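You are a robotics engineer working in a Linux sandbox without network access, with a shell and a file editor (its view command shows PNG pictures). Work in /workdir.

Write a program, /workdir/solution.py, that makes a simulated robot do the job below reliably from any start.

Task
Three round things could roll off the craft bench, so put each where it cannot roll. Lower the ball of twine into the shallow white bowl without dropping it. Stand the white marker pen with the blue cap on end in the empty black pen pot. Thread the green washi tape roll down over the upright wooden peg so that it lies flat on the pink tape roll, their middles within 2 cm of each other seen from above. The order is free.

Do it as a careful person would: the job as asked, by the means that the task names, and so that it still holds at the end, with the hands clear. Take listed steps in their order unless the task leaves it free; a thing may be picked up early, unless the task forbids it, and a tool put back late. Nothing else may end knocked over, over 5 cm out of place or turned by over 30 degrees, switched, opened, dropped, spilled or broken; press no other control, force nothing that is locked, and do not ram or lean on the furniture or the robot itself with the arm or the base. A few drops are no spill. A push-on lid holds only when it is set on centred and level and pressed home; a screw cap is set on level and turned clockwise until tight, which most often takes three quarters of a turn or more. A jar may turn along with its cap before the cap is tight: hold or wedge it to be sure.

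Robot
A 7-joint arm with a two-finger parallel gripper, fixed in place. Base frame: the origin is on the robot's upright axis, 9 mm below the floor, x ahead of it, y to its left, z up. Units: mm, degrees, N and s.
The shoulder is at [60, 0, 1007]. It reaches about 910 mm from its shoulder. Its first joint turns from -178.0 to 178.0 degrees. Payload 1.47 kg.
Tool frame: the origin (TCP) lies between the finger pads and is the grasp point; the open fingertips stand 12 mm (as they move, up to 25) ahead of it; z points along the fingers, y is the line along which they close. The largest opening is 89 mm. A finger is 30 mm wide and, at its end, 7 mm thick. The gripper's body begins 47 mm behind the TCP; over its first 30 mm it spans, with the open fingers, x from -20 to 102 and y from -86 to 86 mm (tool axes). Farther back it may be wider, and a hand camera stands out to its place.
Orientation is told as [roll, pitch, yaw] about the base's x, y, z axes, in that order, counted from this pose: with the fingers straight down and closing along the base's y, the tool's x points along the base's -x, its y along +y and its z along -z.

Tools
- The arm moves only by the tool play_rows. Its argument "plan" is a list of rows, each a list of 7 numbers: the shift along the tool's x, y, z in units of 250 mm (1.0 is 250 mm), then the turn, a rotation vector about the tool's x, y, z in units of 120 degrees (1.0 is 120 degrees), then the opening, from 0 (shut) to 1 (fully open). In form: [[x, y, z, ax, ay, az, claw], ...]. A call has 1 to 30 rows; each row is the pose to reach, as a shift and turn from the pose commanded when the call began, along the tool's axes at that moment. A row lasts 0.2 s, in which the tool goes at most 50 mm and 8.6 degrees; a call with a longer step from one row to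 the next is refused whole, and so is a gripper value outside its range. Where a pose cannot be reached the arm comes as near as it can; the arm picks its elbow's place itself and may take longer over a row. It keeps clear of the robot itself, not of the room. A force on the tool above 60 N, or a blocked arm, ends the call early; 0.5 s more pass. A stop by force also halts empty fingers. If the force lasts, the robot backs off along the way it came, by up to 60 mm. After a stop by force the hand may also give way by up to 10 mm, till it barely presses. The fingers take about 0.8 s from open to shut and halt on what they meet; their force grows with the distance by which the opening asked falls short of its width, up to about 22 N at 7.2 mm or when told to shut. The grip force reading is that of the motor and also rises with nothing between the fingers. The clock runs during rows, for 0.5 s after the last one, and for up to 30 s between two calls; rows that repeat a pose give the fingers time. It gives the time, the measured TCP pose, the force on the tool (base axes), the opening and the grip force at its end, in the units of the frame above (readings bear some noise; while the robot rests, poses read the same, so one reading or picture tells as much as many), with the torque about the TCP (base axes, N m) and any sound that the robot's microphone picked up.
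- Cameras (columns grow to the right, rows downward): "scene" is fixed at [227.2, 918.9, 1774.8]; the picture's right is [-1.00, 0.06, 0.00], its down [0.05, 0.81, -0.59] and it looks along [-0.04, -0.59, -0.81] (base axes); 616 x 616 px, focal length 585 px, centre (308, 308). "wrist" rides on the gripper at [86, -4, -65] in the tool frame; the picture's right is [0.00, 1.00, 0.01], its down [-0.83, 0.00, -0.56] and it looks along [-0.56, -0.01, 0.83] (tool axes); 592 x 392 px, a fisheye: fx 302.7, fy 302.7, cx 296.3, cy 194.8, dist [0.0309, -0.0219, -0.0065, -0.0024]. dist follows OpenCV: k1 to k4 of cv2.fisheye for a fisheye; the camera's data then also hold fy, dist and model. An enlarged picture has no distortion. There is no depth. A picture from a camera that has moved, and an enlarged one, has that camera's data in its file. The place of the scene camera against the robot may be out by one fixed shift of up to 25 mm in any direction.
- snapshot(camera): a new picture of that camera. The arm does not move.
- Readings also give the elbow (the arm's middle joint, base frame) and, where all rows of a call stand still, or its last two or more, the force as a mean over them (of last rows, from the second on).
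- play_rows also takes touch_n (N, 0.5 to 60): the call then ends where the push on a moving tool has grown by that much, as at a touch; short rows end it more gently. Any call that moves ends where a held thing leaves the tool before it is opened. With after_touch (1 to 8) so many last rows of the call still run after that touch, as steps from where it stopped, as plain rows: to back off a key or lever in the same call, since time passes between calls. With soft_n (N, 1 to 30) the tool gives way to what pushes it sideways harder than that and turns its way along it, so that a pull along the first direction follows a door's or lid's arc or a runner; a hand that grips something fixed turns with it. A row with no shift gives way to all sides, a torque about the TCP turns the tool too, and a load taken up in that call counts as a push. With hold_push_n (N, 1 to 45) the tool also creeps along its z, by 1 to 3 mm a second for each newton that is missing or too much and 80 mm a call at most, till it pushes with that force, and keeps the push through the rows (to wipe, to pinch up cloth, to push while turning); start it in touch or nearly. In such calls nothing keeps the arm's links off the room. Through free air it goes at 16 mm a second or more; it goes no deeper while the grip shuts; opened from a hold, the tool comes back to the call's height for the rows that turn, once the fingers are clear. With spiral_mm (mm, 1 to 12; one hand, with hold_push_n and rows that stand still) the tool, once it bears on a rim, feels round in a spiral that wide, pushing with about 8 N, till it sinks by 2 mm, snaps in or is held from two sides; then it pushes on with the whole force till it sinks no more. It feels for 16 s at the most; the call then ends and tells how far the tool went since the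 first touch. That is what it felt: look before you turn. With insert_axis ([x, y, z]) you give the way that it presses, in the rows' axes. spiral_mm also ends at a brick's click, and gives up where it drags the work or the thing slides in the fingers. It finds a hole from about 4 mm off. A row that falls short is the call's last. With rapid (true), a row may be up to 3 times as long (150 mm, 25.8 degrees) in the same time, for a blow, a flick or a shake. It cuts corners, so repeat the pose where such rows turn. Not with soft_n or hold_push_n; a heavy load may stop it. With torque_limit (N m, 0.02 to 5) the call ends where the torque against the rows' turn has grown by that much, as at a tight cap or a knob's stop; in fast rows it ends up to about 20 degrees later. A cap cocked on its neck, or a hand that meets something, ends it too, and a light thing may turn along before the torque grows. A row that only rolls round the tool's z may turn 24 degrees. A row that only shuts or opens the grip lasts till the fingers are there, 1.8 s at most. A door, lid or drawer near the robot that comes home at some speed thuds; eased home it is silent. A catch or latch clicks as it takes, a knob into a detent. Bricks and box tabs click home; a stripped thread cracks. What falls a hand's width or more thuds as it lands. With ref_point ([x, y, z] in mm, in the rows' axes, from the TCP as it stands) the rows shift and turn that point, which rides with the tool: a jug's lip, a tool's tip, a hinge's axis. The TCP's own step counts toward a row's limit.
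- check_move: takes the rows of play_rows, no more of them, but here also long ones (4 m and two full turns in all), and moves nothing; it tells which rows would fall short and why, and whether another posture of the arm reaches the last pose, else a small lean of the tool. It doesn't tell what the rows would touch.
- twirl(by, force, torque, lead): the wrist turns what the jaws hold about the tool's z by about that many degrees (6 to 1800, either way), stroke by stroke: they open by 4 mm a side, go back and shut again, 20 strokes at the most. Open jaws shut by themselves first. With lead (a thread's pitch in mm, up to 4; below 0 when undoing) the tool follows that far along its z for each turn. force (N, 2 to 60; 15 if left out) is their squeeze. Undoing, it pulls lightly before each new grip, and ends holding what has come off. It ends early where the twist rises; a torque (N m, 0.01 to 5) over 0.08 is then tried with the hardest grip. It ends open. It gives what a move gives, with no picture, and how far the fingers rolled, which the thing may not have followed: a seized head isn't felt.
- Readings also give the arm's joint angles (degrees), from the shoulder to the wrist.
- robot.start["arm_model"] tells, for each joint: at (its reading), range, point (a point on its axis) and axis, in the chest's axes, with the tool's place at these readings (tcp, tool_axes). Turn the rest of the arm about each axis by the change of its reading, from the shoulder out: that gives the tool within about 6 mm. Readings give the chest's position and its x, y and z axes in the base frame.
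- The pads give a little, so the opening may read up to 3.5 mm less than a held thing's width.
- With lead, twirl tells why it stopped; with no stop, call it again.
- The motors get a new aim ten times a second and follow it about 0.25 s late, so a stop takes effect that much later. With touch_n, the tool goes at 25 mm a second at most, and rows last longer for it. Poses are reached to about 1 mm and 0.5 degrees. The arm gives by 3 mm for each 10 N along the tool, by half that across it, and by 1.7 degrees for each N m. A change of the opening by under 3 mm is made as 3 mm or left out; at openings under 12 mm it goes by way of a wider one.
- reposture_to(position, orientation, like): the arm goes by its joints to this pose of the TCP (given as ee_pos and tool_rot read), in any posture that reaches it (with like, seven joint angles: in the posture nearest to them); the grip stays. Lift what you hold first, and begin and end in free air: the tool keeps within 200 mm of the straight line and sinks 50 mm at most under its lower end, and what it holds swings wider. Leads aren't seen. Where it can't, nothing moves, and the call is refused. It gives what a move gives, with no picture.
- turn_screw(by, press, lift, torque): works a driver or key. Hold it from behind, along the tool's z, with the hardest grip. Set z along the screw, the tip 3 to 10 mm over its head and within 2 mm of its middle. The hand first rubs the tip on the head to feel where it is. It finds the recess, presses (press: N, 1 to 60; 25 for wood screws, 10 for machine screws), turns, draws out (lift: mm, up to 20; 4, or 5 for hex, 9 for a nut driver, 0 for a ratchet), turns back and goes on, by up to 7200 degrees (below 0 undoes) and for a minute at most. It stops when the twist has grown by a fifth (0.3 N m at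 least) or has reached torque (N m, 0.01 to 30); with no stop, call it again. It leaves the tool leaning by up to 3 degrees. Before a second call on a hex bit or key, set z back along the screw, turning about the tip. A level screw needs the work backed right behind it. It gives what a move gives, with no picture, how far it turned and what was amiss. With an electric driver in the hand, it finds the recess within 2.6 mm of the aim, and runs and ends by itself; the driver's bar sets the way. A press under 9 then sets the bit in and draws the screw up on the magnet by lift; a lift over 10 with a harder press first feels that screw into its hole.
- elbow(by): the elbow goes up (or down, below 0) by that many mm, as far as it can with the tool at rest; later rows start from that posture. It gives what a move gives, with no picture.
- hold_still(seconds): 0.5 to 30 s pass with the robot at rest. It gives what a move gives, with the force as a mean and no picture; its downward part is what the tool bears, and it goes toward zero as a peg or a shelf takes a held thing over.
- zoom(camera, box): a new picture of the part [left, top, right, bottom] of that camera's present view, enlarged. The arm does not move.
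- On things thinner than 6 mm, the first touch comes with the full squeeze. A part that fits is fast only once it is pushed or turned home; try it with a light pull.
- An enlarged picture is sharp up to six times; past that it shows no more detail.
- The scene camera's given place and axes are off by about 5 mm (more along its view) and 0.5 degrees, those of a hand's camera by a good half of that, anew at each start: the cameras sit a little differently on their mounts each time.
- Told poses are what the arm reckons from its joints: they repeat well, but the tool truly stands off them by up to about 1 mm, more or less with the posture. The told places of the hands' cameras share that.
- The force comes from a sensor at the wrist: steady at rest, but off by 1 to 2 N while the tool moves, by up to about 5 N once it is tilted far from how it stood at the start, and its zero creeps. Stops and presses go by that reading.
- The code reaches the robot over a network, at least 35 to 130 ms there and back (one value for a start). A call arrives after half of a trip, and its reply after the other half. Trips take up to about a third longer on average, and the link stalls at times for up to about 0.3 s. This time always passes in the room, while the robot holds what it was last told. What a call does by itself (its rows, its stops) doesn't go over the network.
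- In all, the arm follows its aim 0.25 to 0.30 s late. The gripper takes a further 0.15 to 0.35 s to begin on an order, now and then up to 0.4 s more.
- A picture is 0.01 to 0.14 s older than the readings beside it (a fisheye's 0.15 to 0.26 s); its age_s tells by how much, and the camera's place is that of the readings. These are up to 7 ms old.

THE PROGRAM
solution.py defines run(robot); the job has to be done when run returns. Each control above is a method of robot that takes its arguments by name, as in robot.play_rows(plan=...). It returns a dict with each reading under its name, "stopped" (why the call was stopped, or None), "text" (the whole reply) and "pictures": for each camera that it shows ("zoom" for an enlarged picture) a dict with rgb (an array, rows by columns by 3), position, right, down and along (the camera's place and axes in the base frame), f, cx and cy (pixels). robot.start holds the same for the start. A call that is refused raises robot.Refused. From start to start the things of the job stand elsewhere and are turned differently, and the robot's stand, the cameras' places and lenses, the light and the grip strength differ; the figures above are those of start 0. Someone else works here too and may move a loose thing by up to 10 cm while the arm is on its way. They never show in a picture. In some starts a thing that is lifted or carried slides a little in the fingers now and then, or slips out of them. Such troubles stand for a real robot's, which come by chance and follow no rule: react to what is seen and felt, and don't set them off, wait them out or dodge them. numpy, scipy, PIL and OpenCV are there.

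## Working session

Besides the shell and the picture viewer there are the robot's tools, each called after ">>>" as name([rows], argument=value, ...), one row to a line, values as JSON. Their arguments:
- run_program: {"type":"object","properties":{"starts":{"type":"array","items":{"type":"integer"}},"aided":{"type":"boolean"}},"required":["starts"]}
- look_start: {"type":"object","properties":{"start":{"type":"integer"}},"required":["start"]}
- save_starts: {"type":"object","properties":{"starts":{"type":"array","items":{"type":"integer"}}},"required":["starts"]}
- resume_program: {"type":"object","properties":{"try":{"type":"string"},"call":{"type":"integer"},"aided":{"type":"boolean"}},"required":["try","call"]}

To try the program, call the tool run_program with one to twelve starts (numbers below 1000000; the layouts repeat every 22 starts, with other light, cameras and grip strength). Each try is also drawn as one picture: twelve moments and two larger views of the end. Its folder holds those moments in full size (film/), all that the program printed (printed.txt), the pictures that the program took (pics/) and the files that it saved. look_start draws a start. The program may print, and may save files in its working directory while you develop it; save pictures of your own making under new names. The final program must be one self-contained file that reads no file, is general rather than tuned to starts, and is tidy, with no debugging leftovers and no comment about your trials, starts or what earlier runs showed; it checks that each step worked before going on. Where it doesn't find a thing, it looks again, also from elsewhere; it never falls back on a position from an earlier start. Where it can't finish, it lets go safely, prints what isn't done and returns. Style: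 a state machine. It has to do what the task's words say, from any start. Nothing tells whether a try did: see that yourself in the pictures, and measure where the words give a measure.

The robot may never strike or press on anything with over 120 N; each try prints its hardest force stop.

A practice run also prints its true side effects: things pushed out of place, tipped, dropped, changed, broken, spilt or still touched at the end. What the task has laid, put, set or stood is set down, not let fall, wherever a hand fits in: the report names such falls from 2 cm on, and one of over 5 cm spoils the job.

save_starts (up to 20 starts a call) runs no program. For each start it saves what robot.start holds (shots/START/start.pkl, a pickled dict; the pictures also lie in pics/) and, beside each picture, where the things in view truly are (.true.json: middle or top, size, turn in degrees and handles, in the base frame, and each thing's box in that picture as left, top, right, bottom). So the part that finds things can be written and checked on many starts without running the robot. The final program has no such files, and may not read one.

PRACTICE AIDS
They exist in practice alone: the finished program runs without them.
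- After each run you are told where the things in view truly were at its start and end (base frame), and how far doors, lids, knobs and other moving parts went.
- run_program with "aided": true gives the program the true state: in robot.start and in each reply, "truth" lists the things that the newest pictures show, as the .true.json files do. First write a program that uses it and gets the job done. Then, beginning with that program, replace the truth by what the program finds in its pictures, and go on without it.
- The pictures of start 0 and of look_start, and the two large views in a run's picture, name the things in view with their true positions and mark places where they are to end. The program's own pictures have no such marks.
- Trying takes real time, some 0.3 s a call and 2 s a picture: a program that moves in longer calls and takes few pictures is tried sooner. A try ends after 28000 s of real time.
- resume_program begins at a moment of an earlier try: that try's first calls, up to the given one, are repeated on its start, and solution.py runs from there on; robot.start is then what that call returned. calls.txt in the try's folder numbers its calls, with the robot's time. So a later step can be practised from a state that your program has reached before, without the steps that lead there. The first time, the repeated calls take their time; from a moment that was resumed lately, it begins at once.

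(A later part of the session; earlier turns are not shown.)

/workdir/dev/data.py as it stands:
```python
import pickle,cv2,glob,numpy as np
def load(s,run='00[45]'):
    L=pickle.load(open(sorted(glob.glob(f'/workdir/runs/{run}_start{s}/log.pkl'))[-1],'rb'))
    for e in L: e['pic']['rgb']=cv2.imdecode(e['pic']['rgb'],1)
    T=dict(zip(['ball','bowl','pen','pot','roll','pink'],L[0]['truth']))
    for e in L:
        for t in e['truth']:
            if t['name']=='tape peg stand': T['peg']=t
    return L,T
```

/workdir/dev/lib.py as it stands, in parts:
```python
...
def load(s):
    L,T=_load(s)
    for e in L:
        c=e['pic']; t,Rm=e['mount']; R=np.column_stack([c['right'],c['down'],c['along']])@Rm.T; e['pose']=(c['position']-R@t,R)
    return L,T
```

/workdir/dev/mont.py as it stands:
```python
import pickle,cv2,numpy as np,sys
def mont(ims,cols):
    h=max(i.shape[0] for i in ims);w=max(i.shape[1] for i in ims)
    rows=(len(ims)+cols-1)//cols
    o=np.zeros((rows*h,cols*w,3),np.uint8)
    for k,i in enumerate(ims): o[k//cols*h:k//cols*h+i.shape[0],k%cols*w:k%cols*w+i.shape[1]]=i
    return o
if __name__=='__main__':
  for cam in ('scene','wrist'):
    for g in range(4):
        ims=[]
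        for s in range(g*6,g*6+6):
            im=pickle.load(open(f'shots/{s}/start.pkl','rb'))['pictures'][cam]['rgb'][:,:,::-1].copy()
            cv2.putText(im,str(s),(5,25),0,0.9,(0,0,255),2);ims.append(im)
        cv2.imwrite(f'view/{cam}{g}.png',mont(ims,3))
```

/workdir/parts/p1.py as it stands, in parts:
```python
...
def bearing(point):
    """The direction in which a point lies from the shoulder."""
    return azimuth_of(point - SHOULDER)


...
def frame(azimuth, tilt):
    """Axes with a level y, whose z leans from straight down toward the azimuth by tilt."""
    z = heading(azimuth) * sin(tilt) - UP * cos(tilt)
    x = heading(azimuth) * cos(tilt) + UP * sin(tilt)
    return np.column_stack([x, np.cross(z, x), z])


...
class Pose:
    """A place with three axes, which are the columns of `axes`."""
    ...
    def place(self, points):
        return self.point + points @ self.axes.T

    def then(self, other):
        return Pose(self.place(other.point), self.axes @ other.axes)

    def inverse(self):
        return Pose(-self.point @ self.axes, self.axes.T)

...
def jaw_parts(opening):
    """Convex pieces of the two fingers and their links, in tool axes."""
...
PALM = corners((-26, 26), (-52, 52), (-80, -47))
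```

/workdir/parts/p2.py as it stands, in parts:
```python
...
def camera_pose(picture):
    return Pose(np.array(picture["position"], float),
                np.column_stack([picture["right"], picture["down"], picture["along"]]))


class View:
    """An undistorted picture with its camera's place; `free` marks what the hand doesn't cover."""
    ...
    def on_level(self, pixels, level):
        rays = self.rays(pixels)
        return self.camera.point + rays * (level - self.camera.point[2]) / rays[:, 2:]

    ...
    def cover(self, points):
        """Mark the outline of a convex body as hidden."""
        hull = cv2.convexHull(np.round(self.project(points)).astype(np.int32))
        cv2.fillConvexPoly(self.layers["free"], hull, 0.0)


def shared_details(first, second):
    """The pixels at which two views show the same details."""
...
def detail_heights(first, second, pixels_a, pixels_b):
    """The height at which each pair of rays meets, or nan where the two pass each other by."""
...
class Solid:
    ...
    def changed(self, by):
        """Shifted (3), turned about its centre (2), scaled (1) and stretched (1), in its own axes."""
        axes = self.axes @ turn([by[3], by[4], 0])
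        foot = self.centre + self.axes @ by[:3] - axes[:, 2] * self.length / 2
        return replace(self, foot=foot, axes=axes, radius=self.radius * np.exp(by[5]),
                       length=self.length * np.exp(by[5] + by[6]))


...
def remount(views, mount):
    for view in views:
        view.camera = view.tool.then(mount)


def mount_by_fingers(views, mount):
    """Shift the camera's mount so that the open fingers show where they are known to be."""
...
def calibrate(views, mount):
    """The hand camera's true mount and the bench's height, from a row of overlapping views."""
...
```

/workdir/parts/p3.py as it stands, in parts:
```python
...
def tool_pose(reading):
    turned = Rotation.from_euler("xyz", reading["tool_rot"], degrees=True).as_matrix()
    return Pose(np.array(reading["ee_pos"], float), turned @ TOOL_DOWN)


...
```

>>> run_program(starts=[6,7,8,9,10,11,12,13], aided=true)

```text
start 6: the program ran to its end; ended at 598 s after 845 calls; force stops 0; side effects: none; picture: runs/008_start6/film.png
truly, at the start (base frame, mm): ball of twine middle [476.0, 325.0, 865.0], turned -36.0 degrees; bead dish middle [525.0, 204.0, 849.0], turned 164.0 degrees; marker pen middle [236.0, 555.0, 841.0], turned -17.0 degrees; pen pot middle [57.0, 743.0, 884.0], turned -91.0 degrees; washi tape roll middle [408.0, 510.0, 839.0], turned -160.0 degrees; washi tape roll middle [324.0, 607.0, 851.0], turned -2.0 degrees; tape peg stand middle [321.0, 612.0, 892.0], turned -27.0 degrees
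truly, at the end (base frame, mm): ball of twine middle [476.0, 325.0, 865.0], turned -36.0 degrees; bead dish middle [525.0, 204.0, 849.0], turned 164.0 degrees; marker pen middle [236.0, 555.0, 841.0], turned -17.0 degrees; pen pot middle [57.0, 743.0, 884.0], turned -91.0 degrees; washi tape roll middle [319.0, 613.0, 867.0], turned -148.0 degrees; washi tape roll middle [324.0, 608.0, 851.0], turned -2.0 degrees
truly, parts that move: blue ink pad lid turns from 0 (shut) to 178 (open) degrees: -0 at the start, -0 to -0 on the way, -0 at the end; red ink pad lid turns from 0 (shut) to 178 (open) degrees: -0 at the start, -0 to -0 on the way, -0 at the end
APPROACH: no clear way to take the ball of twine
APPROACH: no clear way to take the ball of twine
FIND: the white bowl wasn't found
FIND: the marker pen wasn't found
FIND: the marker pen wasn't found
FIND: the marker pen wasn't found
FIND: the white bowl wasn't found
FIND: the white bowl wasn't found
FIND: the white bowl wasn't found
FIND: the marker pen wasn't found
FIND: the marker pen wasn't found
FIND: the marker pen wasn't found
FIND: the white bowl wasn't found
FIND: the marker pen wasn't found
ball of twine: NOT DONE
green tape roll: in its place
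marker pen: NOT DONE

start 7: the program ran to its end; ended at 171 s after 118 calls; force stops 0; side effects: none; picture: runs/008_start7/film.png
truly, at the start (base frame, mm): ball of twine middle [446.0, 257.0, 769.0], turned -23.0 degrees; bead dish middle [684.0, 15.0, 755.0], turned 163.0 degrees; marker pen middle [372.0, 337.0, 748.0], turned -152.0 degrees; pen pot middle [146.0, 606.0, 787.0], turned 60.0 degrees; washi tape roll middle [300.0, 407.0, 746.0], turned -180.0 degrees; washi tape roll middle [392.0, 523.0, 757.0], turned -142.0 degrees
truly, at the end (base frame, mm): ball of twine middle [682.0, 15.0, 776.0], turned -55.0 degrees; bead dish middle [683.0, 16.0, 755.0], turned 165.0 degrees; marker pen middle [145.0, 613.0, 804.0], turned 81.0 degrees; pen pot middle [146.0, 607.0, 787.0], turned 60.0 degrees; washi tape roll middle [396.0, 527.0, 771.0], turned -167.0 degrees; washi tape roll middle [392.0, 523.0, 757.0], turned -142.0 degrees; tape peg stand middle [396.0, 527.0, 795.0], turned -42.0 degrees; blue ink pad lid middle [382.0, 796.0, 771.0], turned to -0.0 degrees (shut 0.0, open 178.0); blue ink pad middle [382.0, 792.0, 764.0], turned 2.0 degrees; white card middle [500.0, 637.0, 739.0], turned -47.0 degrees; red ink pad lid middle [381.0, 792.0, 753.0], turned to -0.0 degrees (shut 0.0, open 178.0); red ink pad middle [381.0, 792.0, 745.0], turned 4.0 degrees; damask stencil middle [574.0, 557.0, 739.0], turned -66.0 degrees
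truly, parts that move: folded card front turns from 0 (shut) to 180 (open) degrees: 31 at the start, 31 to 31 on the way, 31 at the end; blue ink pad lid turns from 0 (shut) to 178 (open) degrees: -0 at the start, -0 to -0 on the way, -0 at the end; red ink pad lid turns from 0 (shut) to 178 (open) degrees: -0 at the start, -0 to -0 on the way, -0 at the end
ball of twine: in its place
green tape roll: in its place
marker pen: in its place

start 8: the program ran to its end; ended at 510 s after 338 calls; force stops 0; side effects: none; picture: runs/008_start8/film.png
truly, at the start (base frame, mm): ball of twine middle [415.0, 342.0, 881.0], turned 69.0 degrees; bead dish middle [489.0, 113.0, 864.0], turned -118.0 degrees; marker pen middle [330.0, 297.0, 854.0], turned -44.0 degrees; pen pot middle [230.0, 414.0, 897.0], turned 50.0 degrees; washi tape roll middle [498.0, 372.0, 853.0], turned 34.0 degrees; washi tape roll middle [308.0, 557.0, 867.0], turned 176.0 degrees
truly, at the end (base frame, mm): ball of twine middle [487.0, 113.0, 888.0], turned 31.0 degrees; bead dish middle [488.0, 114.0, 864.0], turned -118.0 degrees; marker pen middle [226.0, 414.0, 921.0], turned 71.0 degrees; pen pot middle [231.0, 414.0, 897.0], turned 49.0 degrees; washi tape roll middle [310.0, 552.0, 883.0], turned 104.0 degrees; washi tape roll middle [308.0, 557.0, 867.0], turned 176.0 degrees; tape peg stand middle [309.0, 553.0, 915.0], turned -38.0 degrees; end of the washi roll middle [623.0, 367.0, 853.0], turned -44.0 degrees; washi tape roll middle [628.0, 395.0, 853.0], turned -44.0 degrees; damask stencil middle [507.0, 605.0, 845.0], turned -60.0 degrees
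truly, parts that move: blue ink pad lid turns from 0 (shut) to 178 (open) degrees: -0 at the start, -0 to -0 on the way, -0 at the end; red ink pad lid turns from 0 (shut) to 178 (open) degrees: -0 at the start, -0 to -0 on the way, -0 at the end
APPROACH: the ball of twine is no longer where it was
CARRY: the pen pot is no longer where it was
CARRY: the pen pot is no longer where it was
CARRY: the pen pot is no longer where it was
CARRY: the pen pot is no longer where it was
CARRY: the pen pot is no longer where it was
CARRY: the pen pot is no longer where it was
ball of twine: in its place
green tape roll: in its place
marker pen: in its place

start 9: the program ran to its end; ended at 168 s after 117 calls; force stops 0; side effects: none; picture: runs/008_start9/film.png
truly, at the start (base frame, mm): ball of twine middle [545.0, 154.0, 779.0], turned 164.0 degrees; bead dish middle [726.0, -61.0, 764.0], turned -61.0 degrees; marker pen middle [510.0, 302.0, 756.0], turned 48.0 degrees; pen pot middle [223.0, 794.0, 794.0], turned 5.0 degrees; washi tape roll middle [564.0, 426.0, 755.0], turned 62.0 degrees; washi tape roll middle [442.0, 513.0, 767.0], turned -31.0 degrees
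truly, at the end (base frame, mm): ball of twine middle [725.0, -65.0, 786.0], turned 141.0 degrees; bead dish middle [726.0, -64.0, 764.0], turned -62.0 degrees; marker pen middle [222.0, 795.0, 816.0], turned 90.0 degrees; pen pot middle [223.0, 794.0, 794.0], turned 5.0 degrees; washi tape roll middle [444.0, 514.0, 782.0], turned 75.0 degrees; washi tape roll middle [442.0, 513.0, 767.0], turned -31.0 degrees; blue ink pad lid middle [395.0, 814.0, 782.0], turned to -0.0 degrees (shut 0.0, open 178.0); blue ink pad middle [399.0, 813.0, 775.0], turned 80.0 degrees; red ink pad lid middle [399.0, 812.0, 764.0], turned to -0.0 degrees (shut 0.0, open 178.0); tape peg stand middle [445.0, 514.0, 809.0], turned -32.0 degrees; red ink pad middle [399.0, 812.0, 754.0], turned 83.0 degrees; stencil blank middle [294.0, 922.0, 748.0], turned -47.0 degrees; white card middle [548.0, 646.0, 748.0], turned -48.0 degrees; tape runner middle [499.0, 858.0, 756.0], turned 116.0 degrees; tape runner cover middle [479.0, 902.0, 756.0], turned to 0.0 degrees (shut 0.0, open 150.0); damask stencil middle [624.0, 563.0, 748.0], turned -67.0 degrees
truly, parts that move: folded card front turns from 0 (shut) to 180 (open) degrees: 31 at the start, 31 to 31 on the way, 31 at the end; blue ink pad lid turns from 0 (shut) to 178 (open) degrees: -0 at the start, -0 to -0 on the way, -0 at the end; red ink pad lid turns from 0 (shut) to 178 (open) degrees: -0 at the start, -0 to -0 on the way, -0 at the end; tape runner roller turns from 0 (shut) to 360 (open) degrees: -0 at the start, -0 to -0 on the way, -0 at the end; tape runner cover turns from 0 (shut) to 150 (open) degrees: 0 at the start, 0 to 0 on the way, 0 at the end; die press cover plate turns from 0 (shut) to 112 (open) degrees: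 -0 at the start, -0 to -0 on the way, -0 at the end; die press carriage slides from 0 (shut) to 252 (open) mm: 0 at the start, 0 to 0 on the way, 0 at the end; die press crank turns from 0 (shut) to 360 (open) degrees: 0 at the start, 0 to 0 on the way, 0 at the end
ball of twine: in its place
green tape roll: in its place
marker pen: in its place

start 10: the program ran to its end; ended at 157 s after 118 calls; force stops 0; side effects: none; picture: runs/008_start10/film.png
truly, at the start (base frame, mm): ball of twine middle [474.0, 208.0, 762.0], turned 124.0 degrees; bead dish middle [574.0, 141.0, 746.0], turned -90.0 degrees; marker pen middle [211.0, 486.0, 738.0], turned 172.0 degrees; pen pot middle [274.0, 678.0, 778.0], turned 169.0 degrees; washi tape roll middle [312.0, 416.0, 736.0], turned -4.0 degrees; washi tape roll middle [385.0, 503.0, 747.0], turned 84.0 degrees; tape peg stand middle [381.0, 506.0, 783.0], turned -47.0 degrees; white card middle [484.0, 611.0, 729.0], turned -47.0 degrees
truly, at the end (base frame, mm): ball of twine middle [572.0, 147.0, 769.0], turned 102.0 degrees; bead dish middle [573.0, 146.0, 746.0], turned -90.0 degrees; marker pen middle [270.0, 681.0, 800.0], turned 76.0 degrees; pen pot middle [274.0, 678.0, 778.0], turned 169.0 degrees; washi tape roll middle [381.0, 508.0, 761.0], turned -5.0 degrees; washi tape roll middle [386.0, 504.0, 747.0], turned 84.0 degrees; tape peg stand middle [382.0, 506.0, 783.0], turned -47.0 degrees; white card middle [484.0, 611.0, 729.0], turned -47.0 degrees; blue ink pad lid middle [341.0, 799.0, 760.0], turned to -0.0 degrees (shut 0.0, open 178.0); blue ink pad middle [341.0, 795.0, 753.0], turned -3.0 degrees; red ink pad lid middle [340.0, 795.0, 744.0], turned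 to -0.0 degrees (shut 0.0, open 178.0); red ink pad middle [340.0, 795.0, 735.0], turned -1.0 degrees; damask stencil middle [557.0, 532.0, 730.0], turned -66.0 degrees; tape runner middle [506.0, 800.0, 738.0], turned 99.0 degrees; green and white sign middle [613.0, 664.0, 730.0], turned -56.0 degrees; tape runner cover middle [500.0, 845.0, 738.0], turned to 0.0 degrees (shut 0.0, open 150.0)
truly, parts that move: folded card front turns from 0 (shut) to 180 (open) degrees: 31 at the start, 31 to 31 on the way, 31 at the end; blue ink pad lid turns from 0 (shut) to 178 (open) degrees: -0 at the start, -0 to -0 on the way, -0 at the end; red ink pad lid turns from 0 (shut) to 178 (open) degrees: -0 at the start, -0 to -0 on the way, -0 at the end; die press crank turns from 0 (shut) to 360 (open) degrees: 0 at the start, 0 to 0 on the way, 0 at the end; tape runner roller turns from 0 (shut) to 360 (open) degrees: -0 at the start, -0 to -0 on the way, -0 at the end; tape runner cover turns from 0 (shut) to 150 (open) degrees: 0 at the start, 0 to 0 on the way, 0 at the end
ball of twine: in its place
green tape roll: in its place
marker pen: in its place

start 11: the program ran to its end; ended at 169 s after 123 calls; force stops 0; side effects: none; picture: runs/008_start11/film.png
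truly, at the start (base frame, mm): ball of twine middle [591.0, 300.0, 826.0], turned -76.0 degrees; bead dish middle [729.0, 102.0, 809.0], turned 152.0 degrees; marker pen middle [412.0, 235.0, 799.0], turned -45.0 degrees; pen pot middle [326.0, 685.0, 838.0], turned -169.0 degrees; washi tape roll middle [260.0, 491.0, 798.0], turned -13.0 degrees; washi tape roll middle [422.0, 557.0, 810.0], turned 15.0 degrees; blue blending brush middle [735.0, 269.0, 831.0], turned -14.0 degrees; end of the washi roll middle [682.0, 341.0, 798.0], turned -52.0 degrees
truly, at the end (base frame, mm): 
truly, parts that move: folded card front turns from 0 (shut) to 180 (open) degrees: 31 at the start, 31 to 31 on the way, 31 at the end; blue ink pad lid turns from 0 (shut) to 178 (open) degrees: -0 at the start, -0 to -0 on the way, -0 at the end; red ink pad lid turns from 0 (shut) to 178 (open) degrees: -0 at the start, -0 to -0 on the way, -0 at the end
ball of twine: in its place
green tape roll: in its place
marker pen: in its place

start 12: the program ran to its end; ended at 160 s after 117 calls; force stops 0; side effects: none; picture: runs/008_start12/film.png
truly, at the start (base frame, mm): ball of twine middle [582.0, 297.0, 768.0], turned 1.0 degrees; bead dish middle [685.0, 64.0, 753.0], turned -157.0 degrees; marker pen middle [286.0, 412.0, 745.0], turned -19.0 degrees; pen pot middle [242.0, 707.0, 783.0], turned -23.0 degrees; washi tape roll middle [493.0, 417.0, 743.0], turned 176.0 degrees; washi tape roll middle [426.0, 501.0, 754.0], turned 119.0 degrees; tape peg stand middle [428.0, 497.0, 791.0], turned -31.0 degrees
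truly, at the end (base frame, mm): ball of twine middle [682.0, 68.0, 775.0], turned -39.0 degrees; bead dish middle [682.0, 67.0, 753.0], turned -157.0 degrees; marker pen middle [238.0, 709.0, 804.0], turned 79.0 degrees; pen pot middle [242.0, 707.0, 783.0], turned -23.0 degrees; washi tape roll middle [428.0, 496.0, 768.0], turned -174.0 degrees; washi tape roll middle [426.0, 501.0, 754.0], turned 119.0 degrees; tape peg stand middle [428.0, 497.0, 791.0], turned -31.0 degrees; blue ink pad lid middle [388.0, 803.0, 769.0], turned to -0.0 degrees (shut 0.0, open 178.0); blue ink pad middle [391.0, 802.0, 762.0], turned 64.0 degrees; red ink pad lid middle [391.0, 800.0, 752.0], turned to -0.0 degrees (shut 0.0, open 178.0); red ink pad middle [391.0, 800.0, 742.0], turned 67.0 degrees; white card middle [518.0, 621.0, 736.0], turned -47.0 degrees; tape runner middle [498.0, 826.0, 744.0], turned 61.0 degrees; damask stencil middle [592.0, 542.0, 736.0], turned -66.0 degrees; stencil blank middle [249.0, 922.0, 736.0], turned -27.0 degrees; tape runner cover middle [521.0, 865.0, 744.0], turned to 0.0 degrees (shut 0.0, open 150.0)
truly, parts that move: folded card front turns from 0 (shut) to 180 (open) degrees: 31 at the start, 31 to 31 on the way, 31 at the end; blue ink pad lid turns from 0 (shut) to 178 (open) degrees: -0 at the start, -0 to -0 on the way, -0 at the end; red ink pad lid turns from 0 (shut) to 178 (open) degrees: -0 at the start, -0 to -0 on the way, -0 at the end; tape runner cover turns from 0 (shut) to 150 (open) degrees: 0 at the start, 0 to 0 on the way, 0 at the end; tape runner roller turns from 0 (shut) to 360 (open) degrees: -0 at the start, -0 to -0 on the way, -0 at the end
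ball of twine: in its place
green tape roll: in its place
marker pen: in its place

start 13: the program ran to its end; ended at 166 s after 129 calls; force stops 0; side effects: none; picture: runs/008_start13/film.png
truly, at the start (base frame, mm): ball of twine middle [566.0, 234.0, 758.0], turned 147.0 degrees; bead dish middle [685.0, 155.0, 743.0], turned 64.0 degrees; marker pen middle [424.0, 392.0, 736.0], turned -4.0 degrees; pen pot middle [289.0, 581.0, 776.0], turned 10.0 degrees; washi tape roll middle [430.0, 628.0, 734.0], turned 101.0 degrees; washi tape roll middle [437.0, 544.0, 746.0], turned -28.0 degrees
truly, at the end (base frame, mm): ball of twine middle [682.0, 154.0, 765.0], turned 106.0 degrees; bead dish middle [685.0, 155.0, 743.0], turned 65.0 degrees; marker pen middle [284.0, 581.0, 799.0], turned 73.0 degrees; pen pot middle [289.0, 581.0, 776.0], turned 10.0 degrees; washi tape roll middle [430.0, 628.0, 734.0], turned 101.0 degrees; washi tape roll middle [437.0, 544.0, 746.0], turned -28.0 degrees; tape peg stand middle [436.0, 538.0, 785.0], turned -48.0 degrees; damask stencil middle [613.0, 585.0, 728.0], turned -67.0 degrees; white card middle [541.0, 665.0, 728.0], turned -48.0 degrees; washi tape roll middle [696.0, 390.0, 734.0], turned -51.0 degrees; end of the washi roll middle [689.0, 366.0, 735.0], turned -51.0 degrees; washi tape strip middle [745.0, 445.0, 744.0], turned -71.0 degrees; green and white sign middle [636.0, 739.0, 728.0], turned -46.0 degrees; acrylic stamping block middle [762.0, 472.0, 736.0], turned -80.0 degrees; bone folder middle [756.0, 621.0, 730.0], turned -90.0 degrees; washi tape strip middle [783.0, 452.0, 744.0], turned -89.0 degrees
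truly, parts that move: folded card front turns from 0 (shut) to 180 (open) degrees: 31 at the start, 31 to 31 on the way, 31 at the end; blue ink pad lid turns from 0 (shut) to 178 (open) degrees: -0 at the start, -0 to -0 on the way, -0 at the end; red ink pad lid turns from 0 (shut) to 178 (open) degrees: -0 at the start, -0 to -0 on the way, -0 at the end
APPROACH: no clear way to take the green tape roll
APPROACH: no clear way to take the green tape roll
APPROACH: no clear way to take the green tape roll
CHECK: the arm didn't get there (it fell short)
FIND: the arm didn't get there (it fell short)
FIND: the arm didn't get there (it fell short)
FIND: the arm didn't get there (it fell short)
RECOVER: the arm didn't get there (it fell short)
ball of twine: in its place
green tape roll: NOT DONE
marker pen: NOT DONE
```

```bash
cd /workdir && cat > dev/lg.sh <<'E'
#!/bin/bash
# lg.sh run from to : compact log
sed -n "${2:-1},${3:-60}p" runs/$1/log.txt | sed -E 's/stopped in row ([0-9]+): the force on the tool changed[^[]*\./TOUCH\1/; s/  +/ /g; s/\[ /[/g; s/; another posture of the arm reaches the last pose/ AP/' | cut -c1-${W:-170} | uniq -f1
E
chmod +x dev/lg.sh; dev/lg.sh 008_start6 1 42; tail -1 runs/008_start6/log.txt; echo; tail -n 12 runs/008_start11/log.txt | cut -c1-200
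```

```text
== survey 
1 repo 0 t3 [191.1 436.9 1186.8] F [0.5 0.5 -0.2] op 88.9 q [70 -15 2 102 0 75 -1] 
2 zoom 
3 play 7 t5 [357.9 345.9 1186. ] F [0.2 0.2 0.1] op 88.9 q [58 -15 -7 102 -2 76 0] 
4 zoom 
5 play 7 t7 [472.1 195. 1186.7] F [0.2 0.3 0.4] op 88.9 q [48 -16 -19 102 -6 76 4] 
6 zoom 
7 play 7 t9 [515.7 10.1 1186.3] F [0.4 0.4 0.5] op 88.9 q [39 -18 -30 101 -11 77 7] 
8 zoom 
9 play 23 t14 [3.1 454.9 1183.6] F [0.7 0.1 0. ] op 88.9 q [80 -15 13 102 4 75 -4] 
10 zoom 
 fit mount_by_fingers fingers c[4.1 -2.1 -0.2] ax[0 0 100] r1.0 l1.0 s0.98 d [4.1 -2.1 -0.7] tool [-835.1 -1.3 986.1]
 fit mount_by_fingers fingers c[0.1 -0.4 0.4] ax[0 0 100] r1.0 l1.0 s0.96 d [0.1 -0.4 -0.1] tool [-838.7 -3.2 984.4]
 locate ball of twine ball of twine c[463.5 317. 869.3] ax[0 0 100] r37.1 l71.5 s0.59
 locate white bowl white bowl c[207.5 852.2 847.1] ax[0 0 100] r42.2 l29.8 s0.80
 locate green tape roll green tape roll c[397.8 496.2 841. ] ax[0 0 100] r23.6 l16.1 s0.61
 locate wooden peg wooden peg c[316.9 594.9 889.5] ax[0 0 100] r8.8 l114.5 s0.68
 locate marker pen None
 locate pen pot pen pot c[59. 729.3 884.9] ax[0 0 100] r42.8 l105.4 s0.69
== choose 
== find ball of twine
11 play 13 t23 [94.7 710.9 1024.4] F [0.8 0. -0.2] op 88.9 q [78 21 9 100 -8 14 5] 
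12 zoom 
13 play 7 t25 [268.5 681.1 1024.4] F [0.6 0. 0.2] op 88.9 q [67 21 5 100 -5 14 3] 
14 zoom 
 locate white bowl None
15 play 6 t27 [265.2 669.5 1147.1] F [0.6 0.2 0.1] op 88.9 q [66 17 7 80 -3 44 2] 
16 zoom 
17 play 7 t29 [94.4 699.7 1148.2] F [0.5 0.1 -0.1] op 88.9 q [78 18 11 80 -5 44 2] 
18 zoom 
 locate white bowl white bowl c[209.2 871.2 847.3] ax[0 0 100] r42.4 l30.0 s0.74
19 play 7 t32 [96. 717. 1024.6] F [1. -0.2 -0.3] op 88.9 q [78 21 8 101 -10 9 7] 
20 zoom 
21 play 7 t34 [269.1 687.6 1023. ] F [0.6 0.2 0.2] op 88.9 q [66 21 6 101 -6 9 4] 
22 zoom 
 locate white bowl None
23 play 24 t40 [490.5 129.2 1188.2] F [0.3 0.6 0.4] op 88.9 q [36 -22 -14 110 -8 68 6] 
24 play 4 t41 [466.9 55.3 1189. ] F [0.2 0.3 0.7] op 88.9 q [33 -27 -17 111 -11 75 8] 
25 zoom 
26 play 7 t43 [408.3 216. 1188.9] F [0.3 0.3 0.5] op 88.9 q [44 -26 -8 112 -5 74 4] 
27 zoom 
28 play 7 t45 [290.6 339.3 1188.1] F [0.4 0.3 0.4] op 88.9 q [53 -26 1 112 0 74 0] 
level 832.1997217286643 bearings [ 2.1 26.1 50.1 74.1 98.1] real 635.5168700218201

116   play 20 t155 [313.4 665.8 920.4] F [1.3 0.5 2.6] op 19.2 q [  37   36   35   98 -161   17  143]  
117   play 16 t159 [312.9 665.7 908. ] F [1.3 0.2 3.6] op 19.2 q [  36   37   35   98 -162   19  143] stopped in row 16: the force on the tool changed by as much as was asked; the commanded pose now l
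118   play 4 t161 [312.9 665.7 908. ] F [1.4 0.4 2.9] op 33.3 q [  36   37   35   98 -162   19  143]  
119   play 9 t163 [ 312.5  665.7 1025.4] F [1.3 0.5 3. ] op 33.3 q [  42   26   27   92 -145    4  133]  
== check marker pen
120   play 9 t166 [ 230.4  652.4 1027.7] F [0.3 0.1 0.8] op 33.3 q [ 35  37  58  78 -38  62  19]   pen[322 688 859  89]
121   zoom 
122   play 7 t169 [ 384.1  591.3 1027.7] F [0.3 0.3 1.2] op 33.3 q [ 22  35  56  79 -35  61  18]  
123   zoom 
== choose marker pen
== finish marker pen
level 789.5647867746496 bearings [-19.1   4.9  28.9  52.9  76.9] real 146.6757299900055
```

View /workdir/runs/008_start11/film.png

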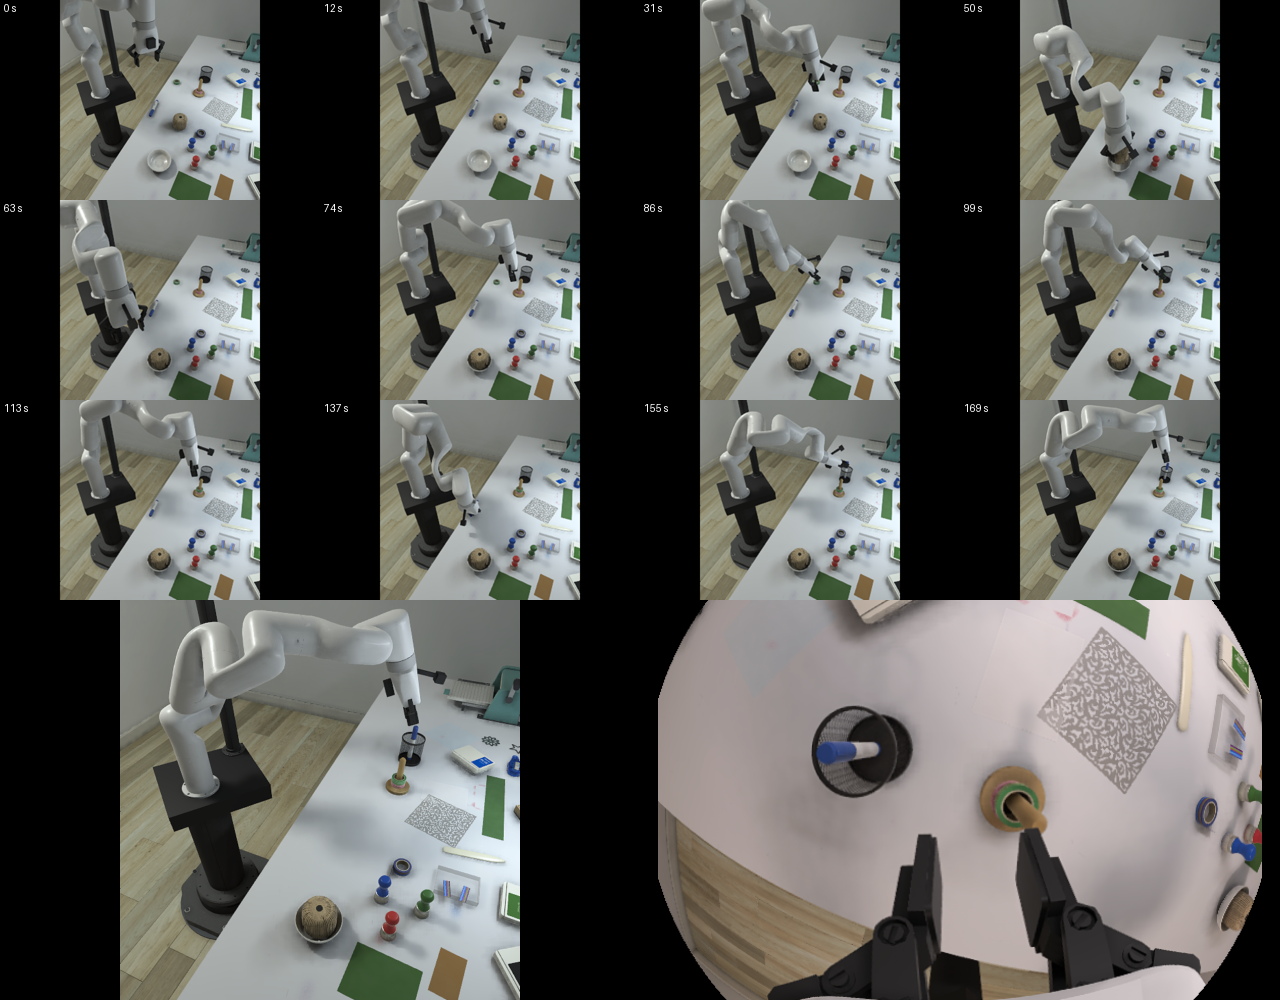

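```bash
cd /workdir && ls runs/008_start6/pics | head -14; cat runs/008_start6/pics/$(ls runs/008_start6/pics | grep zoom | grep json | head -1); cat dev/lib.py; head -5 runs/008_start6/calls.txt | cut -c1-300
```

```text
000_scene.json
000_scene.png
000_wrist.json
000_wrist.png
002_zoom.json
002_zoom.png
004_zoom.json
004_zoom.png
007_zoom.json
007_zoom.png
009_zoom.json
009_zoom.png
012_zoom.json
012_zoom.png
{"position": [202.2, 499.6, 1280.2], "right": [0.9652, -0.2613, -0.0166], "down": [-0.2548, -0.9518, 0.171], "along": [-0.0605, -0.1609, -0.9851], "f": 264.4, "cx": 253.8, "cy": 358.5, "age_s": 0.195}import sys,glob; sys.path.insert(0,'/workdir/dev')
from data import load
from mont import mont
exec(''.join(open(f).read() for f in sorted(glob.glob('/workdir/parts/p*.py'))))
np.set_printoptions(precision=2,suppress=True,linewidth=200)
def mk(e,mount=None,cover=True):
    p,R=e['pose']; v=View(e['pic'],Pose(p,R)); v.label=e['label']
    if mount is not None: remount([v],Pose(*mount))
    if cover:
        for part in jaw_parts(e['opening'])+[corners((-24,24),(-52,52),(-47,-80))]: v.cover(p+part@R.T)
    return v
def draw(v,solids,crop=None):
    im=np.ascontiguousarray(v.rgb[:,:,::-1]).copy()
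    for s in solids:
        for sh in [o.shape for o in s.kind.outlines]:
            h=cv2.convexHull((v.project(s.place(sh))*16).astype(np.int32)); cv2.polylines(im,[h],True,(0,0,255),1,cv2.LINE_AA,4)
    if crop:
        c=v.project(solids[0].centre); im=cv2.getRectSubPix(im,(crop,crop),(float(round(c[0]))+.5,float(round(c[1]))+.5))
    return im
_load=load
def load(s):
    L,T=_load(s)
    for e in L:
        c=e['pic']; t,Rm=e['mount']; R=np.column_stack([c['right'],c['down'],c['along']])@Rm.T; e['pose']=(c['position']-R@t,R)
    return L,T
1 2.8 s reposture_to
2 2.9 s zoom
3 4.9 s play_rows
4 5.0 s zoom
5 7.0 s play_rows
```

```bash
cd /workdir && cat >> dev/lib.py <<'E'
import json,pickle,os
from PIL import Image
def pic(f):
    d=json.load(open(f[:-4]+'.json')); d['rgb']=np.array(Image.open(f).convert('RGB')); return d
def told(run):
    s=int(run.split('start')[1].split('_')[0])
    f=f'/workdir/runs/{run}/start.pkl'
    st=pickle.load(open(f if os.path.exists(f) else f'/workdir/shots/{s}/start.pkl','rb'))
    return tool_pose(st).inverse().then(camera_pose(st['pictures']['wrist']))
def zooms(run,sel,opening=89):
    m=told(run); out=[]
    fs=sorted(glob.glob(f'/workdir/runs/{run}/pics/*zoom.png'),key=lambda f:int(os.path.basename(f).split('_')[0]))
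    for f in (fs[sel] if isinstance(sel,slice) else [fs[i] for i in sel]):
        p=pic(f); v=View(p,camera_pose(p).then(m.inverse())); v.name=os.path.basename(f)
        for part in jaw_parts(opening)+[PALM]: v.cover(v.tool.place(part))
        out.append(v)
    return out,m
E
cat > dev/d1.py <<'E'
exec(open('/workdir/dev/lib.py').read())
for run in ['008_start6','008_start7','007_start5','007_start1']:
    views,m=zooms(run,slice(0,5))
    m1=mount_by_fingers(views,m); remount(views,m1)
    pairs=[(a,b,*shared_details(a,b)) for a,b in zip(views,views[1:])]
    hs=[detail_heights(*p) for p in pairs]
    e=np.concatenate(hs); e=e[np.isfinite(e)]
    print(run,len(e),np.histogram(e,np.arange(700,900,8))[0])
    mt,lv=calibrate(views,m)
    print('  level',lv,'shift',mt.point-m.point,'rot',Rotation.from_matrix(mt.axes@m.axes.T).as_rotvec(degrees=True))
    for a,b,p,q in pairs:
        g=(a.on_level(p,lv)-b.on_level(q,lv))[:,:2]; n=np.linalg.norm(g,axis=1)
        print('   ',len(p),(n<1.5).sum(),(n<3).sum(),(n<8).sum(),np.median(g[n<8],0))
print(pickle.load(open('dev/corr.pkl','rb'))[6])
E
python3 dev/d1.py
```

```text
008_start6 381 [  2   0   0   3   6  10   1   1   0   0   0   0   0   1   2   8 189  65  19   5   5   4   3   1]
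  level 832.1398958320844 shift [-3.42  4.11  1.53] rot [ 0.59 -0.59  0.61]
    538 171 181 192 [0.14 0.26]
    376 0 0 70 [-2.27 -4.74]
    185 0 0 3 [-4.67 -3.93]
    153 0 0 0 [nan nan]
008_start7 432 [  1   1   1  10 160 124  44  15  17  13   3   5   4   1   0   0   2   1   6   1   0   0   0   0]
  level 741.2359355680749 shift [0.57 0.36 0.77] rot [-0.09 -0.47  0.29]
    438 51 61 90 [-0.23  0.08]
    508 96 105 146 [-0.21 -0.09]
    447 76 83 103 [0.07 0.41]
    79 0 0 0 [nan nan]
007_start5 186 [  2   2 112  20  11   2   4   2   3   1  12   0   0   4   0   1   0   0   0   0   0   0   0   0]
  level 720.4375030437391 shift [-1.56 -0.19  6.47] rot [-0.09  0.12  0.03]
    287 35 41 52 [ 0.13 -0.2 ]
    278 0 3 7 [ 0.76 -2.67]
    214 0 0 0 [nan nan]
    367 68 75 83 [ 0.03 -0.06]
007_start1 437 [  0   1   1   0   1   6   7   1   0   2   0   1   1   0   5   6 245  87  25  18   6   1   1   8]
  level 832.8425373580786 shift [ 0.57  2.36 -2.67] rot [-0.26  0.46  0.74]
    464 111 127 140 [0.03 0.53]
    534 125 142 167 [ 0.11 -0.36]
    304 15 34 52 [-0.06 -0.99]
    184 0 2 3 [2.54 1.76]
(array([ 84.84,  -3.77, -68.2 ]), array([[ 0.01, -0.89, -0.46],
       [ 1.  ,  0.02, -0.02],
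       [ 0.03, -0.46,  0.89]]))
numpy/_core/fromnumeric.py:3860: RuntimeWarning: Mean of empty slice.
  return _methods._mean(a, axis=axis, dtype=dtype,
numpy/_core/_methods.py:136: RuntimeWarning: invalid value encountered in divide
  ret = um.true_divide(
```

```bash
cd /workdir && cat > dev/d1.py <<'E'
exec(open('/workdir/dev/lib.py').read())
import warnings; warnings.simplefilter('ignore')
C=pickle.load(open('dev/corr.pkl','rb'))
for run in ['008_start6','007_start5','008_start7','007_start1','007_start0','008_start12']:
    s=int(run.split('start')[1])
    views,m=zooms(run,slice(0,5)); views.sort(key=lambda v:bearing(v.tool.point))
    mt,lv=calibrate(views,m)
    ref=Pose(*C[s]); L,T=load(s)
    print(run,'level %.1f'%lv,'shift vs ref',mt.point-ref.point,'rot vs ref',Rotation.from_matrix(mt.axes@ref.axes.T).as_rotvec(degrees=True))
    remount(views,ref)
    for a,b in zip(views,views[1:]):
        p,q=shared_details(a,b); h=detail_heights(a,b,p,q)
        g=(a.on_level(p,lv)-b.on_level(q,lv)); n=np.linalg.norm(g,axis=1); g=g[n<14]
        if len(g)==0: continue
        sup=(np.linalg.norm(g[:,None]-g,axis=2)<1.5).sum(1); k=sup.argmax()
        print('   ',a.name[:3],b.name[:3],len(p),sup.max(),'gap radial,tang',g[k]@frame(bearing(a.tool.point)+12,0)[:,:2])
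E
python3 dev/d1.py
```

```text
008_start6 level 832.2 shift vs ref [2.55 2.02 3.38] rot vs ref [ 0.31 -2.21  0.83]
    009 007 185 1 gap radial,tang [4.86 6.14]
    007 004 376 61 gap radial,tang [-0.54 -0.36]
    004 002 538 161 gap radial,tang [-5.75 -0.86]
    002 012 389 79 gap radial,tang [4.06 4.3 ]
007_start5 level 722.1 shift vs ref [ 0.5  -0.12  0.65] rot vs ref [-0.03 -0.41 -0.04]
    007 005 278 3 gap radial,tang [-0.38 -4.06]
    005 002 287 36 gap radial,tang [1.7  0.35]
    002 010 520 183 gap radial,tang [-0.14 -0.4 ]
    010 012 367 69 gap radial,tang [1.04 0.97]
008_start7 level 741.4 shift vs ref [ 4.44  0.21 -2.37] rot vs ref [ 0.03 -0.41  0.07]
    002 012 98 1 gap radial,tang [-1.7   2.56]
    012 005 73 1 gap radial,tang [-2.13 -7.93]
    005 007 508 97 gap radial,tang [-0.28  1.26]
    007 009 447 81 gap radial,tang [0.27 1.06]
007_start1 level 832.9 shift vs ref [0.15 0.19 0.15] rot vs ref [-0.13 -0.12  0.17]
    009 007 304 17 gap radial,tang [-1.72  1.11]
    007 004 534 132 gap radial,tang [-0.32 -0.29]
    004 002 464 118 gap radial,tang [-1.07  0.56]
    002 012 239 8 gap radial,tang [2.35 1.56]
007_start0 level 844.9 shift vs ref [-0.61  0.03 -0.82] rot vs ref [ 0.23  0.53 -0.15]
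    002 005 241 3 gap radial,tang [ -3.36 -10.44]
    005 007 591 169 gap radial,tang [ 1.03 -0.94]
    007 009 589 193 gap radial,tang [-0.25 -1.24]
    009 012 237 2 gap radial,tang [-1.44 -2.65]
008_start12 level 737.1 shift vs ref [ 0.28 -0.1   0.41] rot vs ref [-0.02 -0.25 -0.02]
    007 005 172 3 gap radial,tang [-0.26 -3.45]
    005 002 341 46 gap radial,tang [-0.78  2.02]
    002 010 455 142 gap radial,tang [0.61 0.08]
    010 012 180 5 gap radial,tang [ 0.36 -1.94]
```

```bash
cd /workdir && n=$(grep -n "== find marker" runs/008_start8/log.txt | head -1 | cut -d: -f1); dev/lg.sh 008_start8 $n $((n+36)) | grep -v zoom; grep "fit carry" runs/008_start8/log.txt | cut -c1-150; echo; n=$(grep -n "== approach green" runs/008_start13/log.txt | head -1 | cut -d: -f1); dev/lg.sh 008_start13 $n $((n+10)); grep -A4 "== check marker" runs/008_start13/log.txt | cut -c1-150
```

```text
== find marker pen
96 play 7 t136 [130.7 377.6 1050.3] F [-0.1 0. 0.1] op 59.6 q [84 -34 -4 140 -2 54 2] 
98 play 6 t138 [274.7 320.8 1051.2] F [0.1 0.1 0. ] op 59.6 q [70 -34 -11 140 -9 54 7] 
 locate pen pot pen pot c[229.9 412.9 896.2] ax[0 0 100] r43.4 l105.3 s1.00
100 play 4 t140 [244.9 317.2 1058.8] F [-0.1 -0.1 0.1] op 59.6 q [72 -32 -9 134 -6 65 5] 
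102 play 6 t142 [356.3 217.7 1058.9] F [0.4 -0.2 0. ] op 59.6 q [60 -33 -18 134 -13 66 11] 
 locate marker pen marker pen c[330.4 297.6 853.9] ax[72 -69 0] r9.6 l144.8 s0.89
== approach marker pen
105 check would fall short: row 14 (row 14: joint 5 at its end (1 is at the shoulder); short by 9.0 mm and 0.0 degrees AP)
107 play 4 t144 [356.2 217.8 1058.8] F [0.2 0.2 0.2] op 44.8 q [60 -33 -18 134 -13 66 11] 
108 play 17 t148 [365.7 265. 916.3] F [0.1 0.4 0.2] op 44.8 q [49 -8 -10 135 5 54 78] 
 fit last_look marker pen c[330.1 298.5 854. ] ax[72 -69 0] r9.6 l144.8 s0.83 d [-0.3 0.9 0. ] tool [-41.9 0.4 66.9]
110 play 2 t150 [364.8 264.5 916.4] F [0. 0.4 0.3] op 44.8 q [49 -8 -10 134 5 54 79] 
== take marker pen
111 play 8 t152 [365.1 264.4 876.9] F [0.1 0.4 0.4] op 44.8 q [48 -4 -10 137 7 47 77] 
 fit last_look marker pen c[329.8 296.7 854. ] ax[73 -68 0] r9.6 l144.8 s0.71 d [-0.3 -1.8 0. ] tool [-45.1 0.9 27.8]
113 play 4 t154 [364.9 264.4 870.7] F [0. 0.3 0.2] op 44.8 q [48 -3 -10 138 7 46 77] 
114 play 4 t155 [365. 264.5 871.1] F [0.2 0.3 1.2] op 21.6 q [48 -3 -10 138 7 46 77] 
115 play 4 t157 [364.9 264.5 901.2] F [0.1 0.1 -0.5] op 21.6 q [48 -7 -10 136 6 52 78] pen[330 297 884 1]tool[-45.6 0.7 22.2]
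 fit measure_load marker pen c[328.6 298.8 883. ] ax[74 -68 -2] r9.6 l144.8 s0.82 d [-0.9 2.3 -1.1] tool [-47.7 -0. 23.1]
== carry marker pen
117 check would fall short: row 9 (row 9: joint 5 at its end (1 is at the shoulder); short by 17.0 mm and 0.0 degrees AP)
119 play 24 t163 [214.8 314.9 1088.9] F [0.4 0.1 0. ] op 21.6 q [66 -52 17 156 -45 49 80] pen[209 312 1038 63]tool[-46.3 0.4 22.1]
120 play 8 t165 [154.3 315.1 1091.5] F [0.2 0.1 0.2] op 21.6 q [59 -80 14 177 -93 8 108] pen[166 329 1044 91]tool[-45.7 0.9 22.2]
 fit measure_load marker pen c[165.9 330.9 1041.5] ax[-1 1 100] r9.6 l144.8 s0.79 d [0.1 1. -0.5] tool [-48.1 -0.5 24. ]
 fit carry pen pot c[229.6 412.8 896.2] ax[0 0 100] r43.4 l105.3 s0.03 d [-0.3 -0.1 -0. ] tool [-183.9 0.1 140.1]
== recover marker pen
123 play 24 t171 [364.7 264. 1067.7] F [0. -0.2 0.1] op 21.6 q [47 -14 -8 115 4 79 82] pen[330 297 1051 1]tool[-45.8 0.3 21.8]
    fit carry white bowl c[487.6 113.  862.2] ax[  0   0 100] r54.2 l38.2 s0.93 d [ 0.1 -0.1 -0. ] tool [ 65.1  -0.3 146.9]
    fit carry wooden peg c[309.4 552.5 914.7] ax[  0   0 100] r9.8 l141.2 s0.91 d [ 1.2 -0.4  0. ] tool [ -6.9   1.  161.3]
    fit carry pen pot c[229.6 412.8 896.2] ax[  0   0 100] r43.4 l105.3 s0.03 d [-0.3 -0.1 -0. ] tool [-183.9    0.1  140.1]
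    fit carry pen pot c[229.7 412.7 896.3] ax[  0   0 100] r43.3 l105.4 s0.02 d [-0.1 -0.  -0. ] tool [-180.3    1.5  143.6]
    fit carry pen pot c[229.9 412.  896.2] ax[  0   0 100] r43.4 l105.2 s0.02 d [-0.  -0.7 -0. ] tool [-181.8    1.6  141.7]
    fit carry pen pot c[230.  412.7 896. ] ax[  0   0 100] r43.4 l105.0 s0.02 d [-0. -0. -0.] tool [-179.4    2.4  140.2]
    fit carry pen pot c[230.1 412.6 896.4] ax[  0   0 100] r43.3 l105.4 s0.02 d [-0. -0. -0.] tool [-183.6    3.1  142.3]
    fit carry pen pot c[230.1 411.5 895.6] ax[  0   0 100] r43.5 l104.8 s0.02 d [ 0.1 -1.2 -0. ] tool [-183.1    1.9  139.9]
    fit carry pen pot c[230.1 413.6 896. ] ax[  0   0 100] r43.4 l105.0 s0.96 d [0.3 0.9 0. ] tool [-139.7    3.3  192.3]

== approach green tape roll
53 check would fall short: row 3, 4, 5, 6 (row 3: the arm is stretched; short by 6.0 mm and 5.0 degrees; no clear posture reaches the last pose from here)
54 check would fall short: row 3, 4, 5 (row 3: the arm is stretched; short by 24.0 mm and 22.0 degrees; no clear posture reaches the last pose from here)
55 check would fall short: row 3, 4, 5 (row 3: the arm is stretched; short by 12.0 mm and 9.0 degrees; no clear posture reaches the last pose from here; it does with the 
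== recover green tape roll
56 play 2 t73 [461.4 526.4 958.3] F [0.2 -0.3 0.2] op 77.6 q [63 23 -12 95 7 40 -4] 
57 play 4 t75 [461.4 526.4 958.4] F [0.2 -0.4 0.2] op 88.3 q [63 23 -12 95 7 40 -4] 
== choose green tape roll
== find green tape roll
58 play 5 t77 [458.9 438.6 936.7] F [-0.2 -0.4 0.3] op 88.3 q [62 12 -14 115 5 31 -3] 
59 zoom 
== check marker pen
115   play 9 t149 [191.  548.4 969.2] F [0.5 0.  0.1] op 33.9 q [175 -29 -91 120 -50  40  35]  
== recover marker pen
116   play 2 t150 [191.2 548.6 969.5] F [ 0.2 -0.4  0.2] op 33.9 q [175 -30 -91 120 -50  40  35]  
117   play 4 t153 [191.2 548.6 969.5] F [ 0.1 -0.3  0.4] op 88.8 q [175 -30 -91 120 -50  40  35]  
```

```bash
cd /workdir && cat > dev/slides.py <<'E'
import re,sys,glob,numpy as np
for f in sorted(sum([glob.glob(f'/workdir/runs/{a}*/log.txt') for a in sys.argv[1:]],[])):
    last={}; state=''; out=[]
    for l in open(f):
        if l.startswith('=='):
            state=l.split()[1]
            if state=='take': last={}
        for n,w,t in re.findall(r'(ball|pen|roll|bowl|pot|pink)\[([^\]]*)\](?:tool\[([^\]]*)\])?',l):
            w=np.array(w.split(),float)
            if t and n in('ball','pen','roll') and state in('take','carry','set_down','aim'):
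                t=np.array(t.split(),float)
                if n in last and np.abs(t-last[n]).max()>3.5: out.append(f'{l.split()[0]}:{state}:{n} slid {np.round(t-last[n])} tilt {w[3]}')
                last[n]=t
            elif state in('find','approach','survey') or n in('bowl','pot','pink') and state!='set_down' or (not t and n in('ball','roll')): out.append(f'{l.split()[0]}:{state}:{n} moved {w}')
    print(f.split('/')[-2],out)
E
python3 dev/slides.py 007 008
```

```text
007_start0 []
007_start1 []
007_start2 ['22:approach:ball moved [567.  86. 856.   1.]']
007_start3 []
007_start4 ['110:set_down:pen slid [ 9. -0. 23.] tilt 65.0']
007_start5 []
008_start10 ['39:set_down:ball slid [-2. -4. -0.] tilt 0.0']
008_start11 ['83:check:roll moved [424. 557. 825.   0.]']
008_start12 []
008_start13 []
008_start6 ['575:carry:roll moved [280. 509. 972.   0.]', '576:carry:roll moved [277. 510. 972.   0.]']
008_start7 ['113:set_down:pen slid [ 5.  2. 19.] tilt 58.0']
008_start8 ['22:approach:ball moved [386. 410. 881.   1.]', '23:approach:ball moved [384. 415. 881.   0.]']
008_start9 ['40:set_down:ball slid [0. 4. 0.] tilt 0.0']
```

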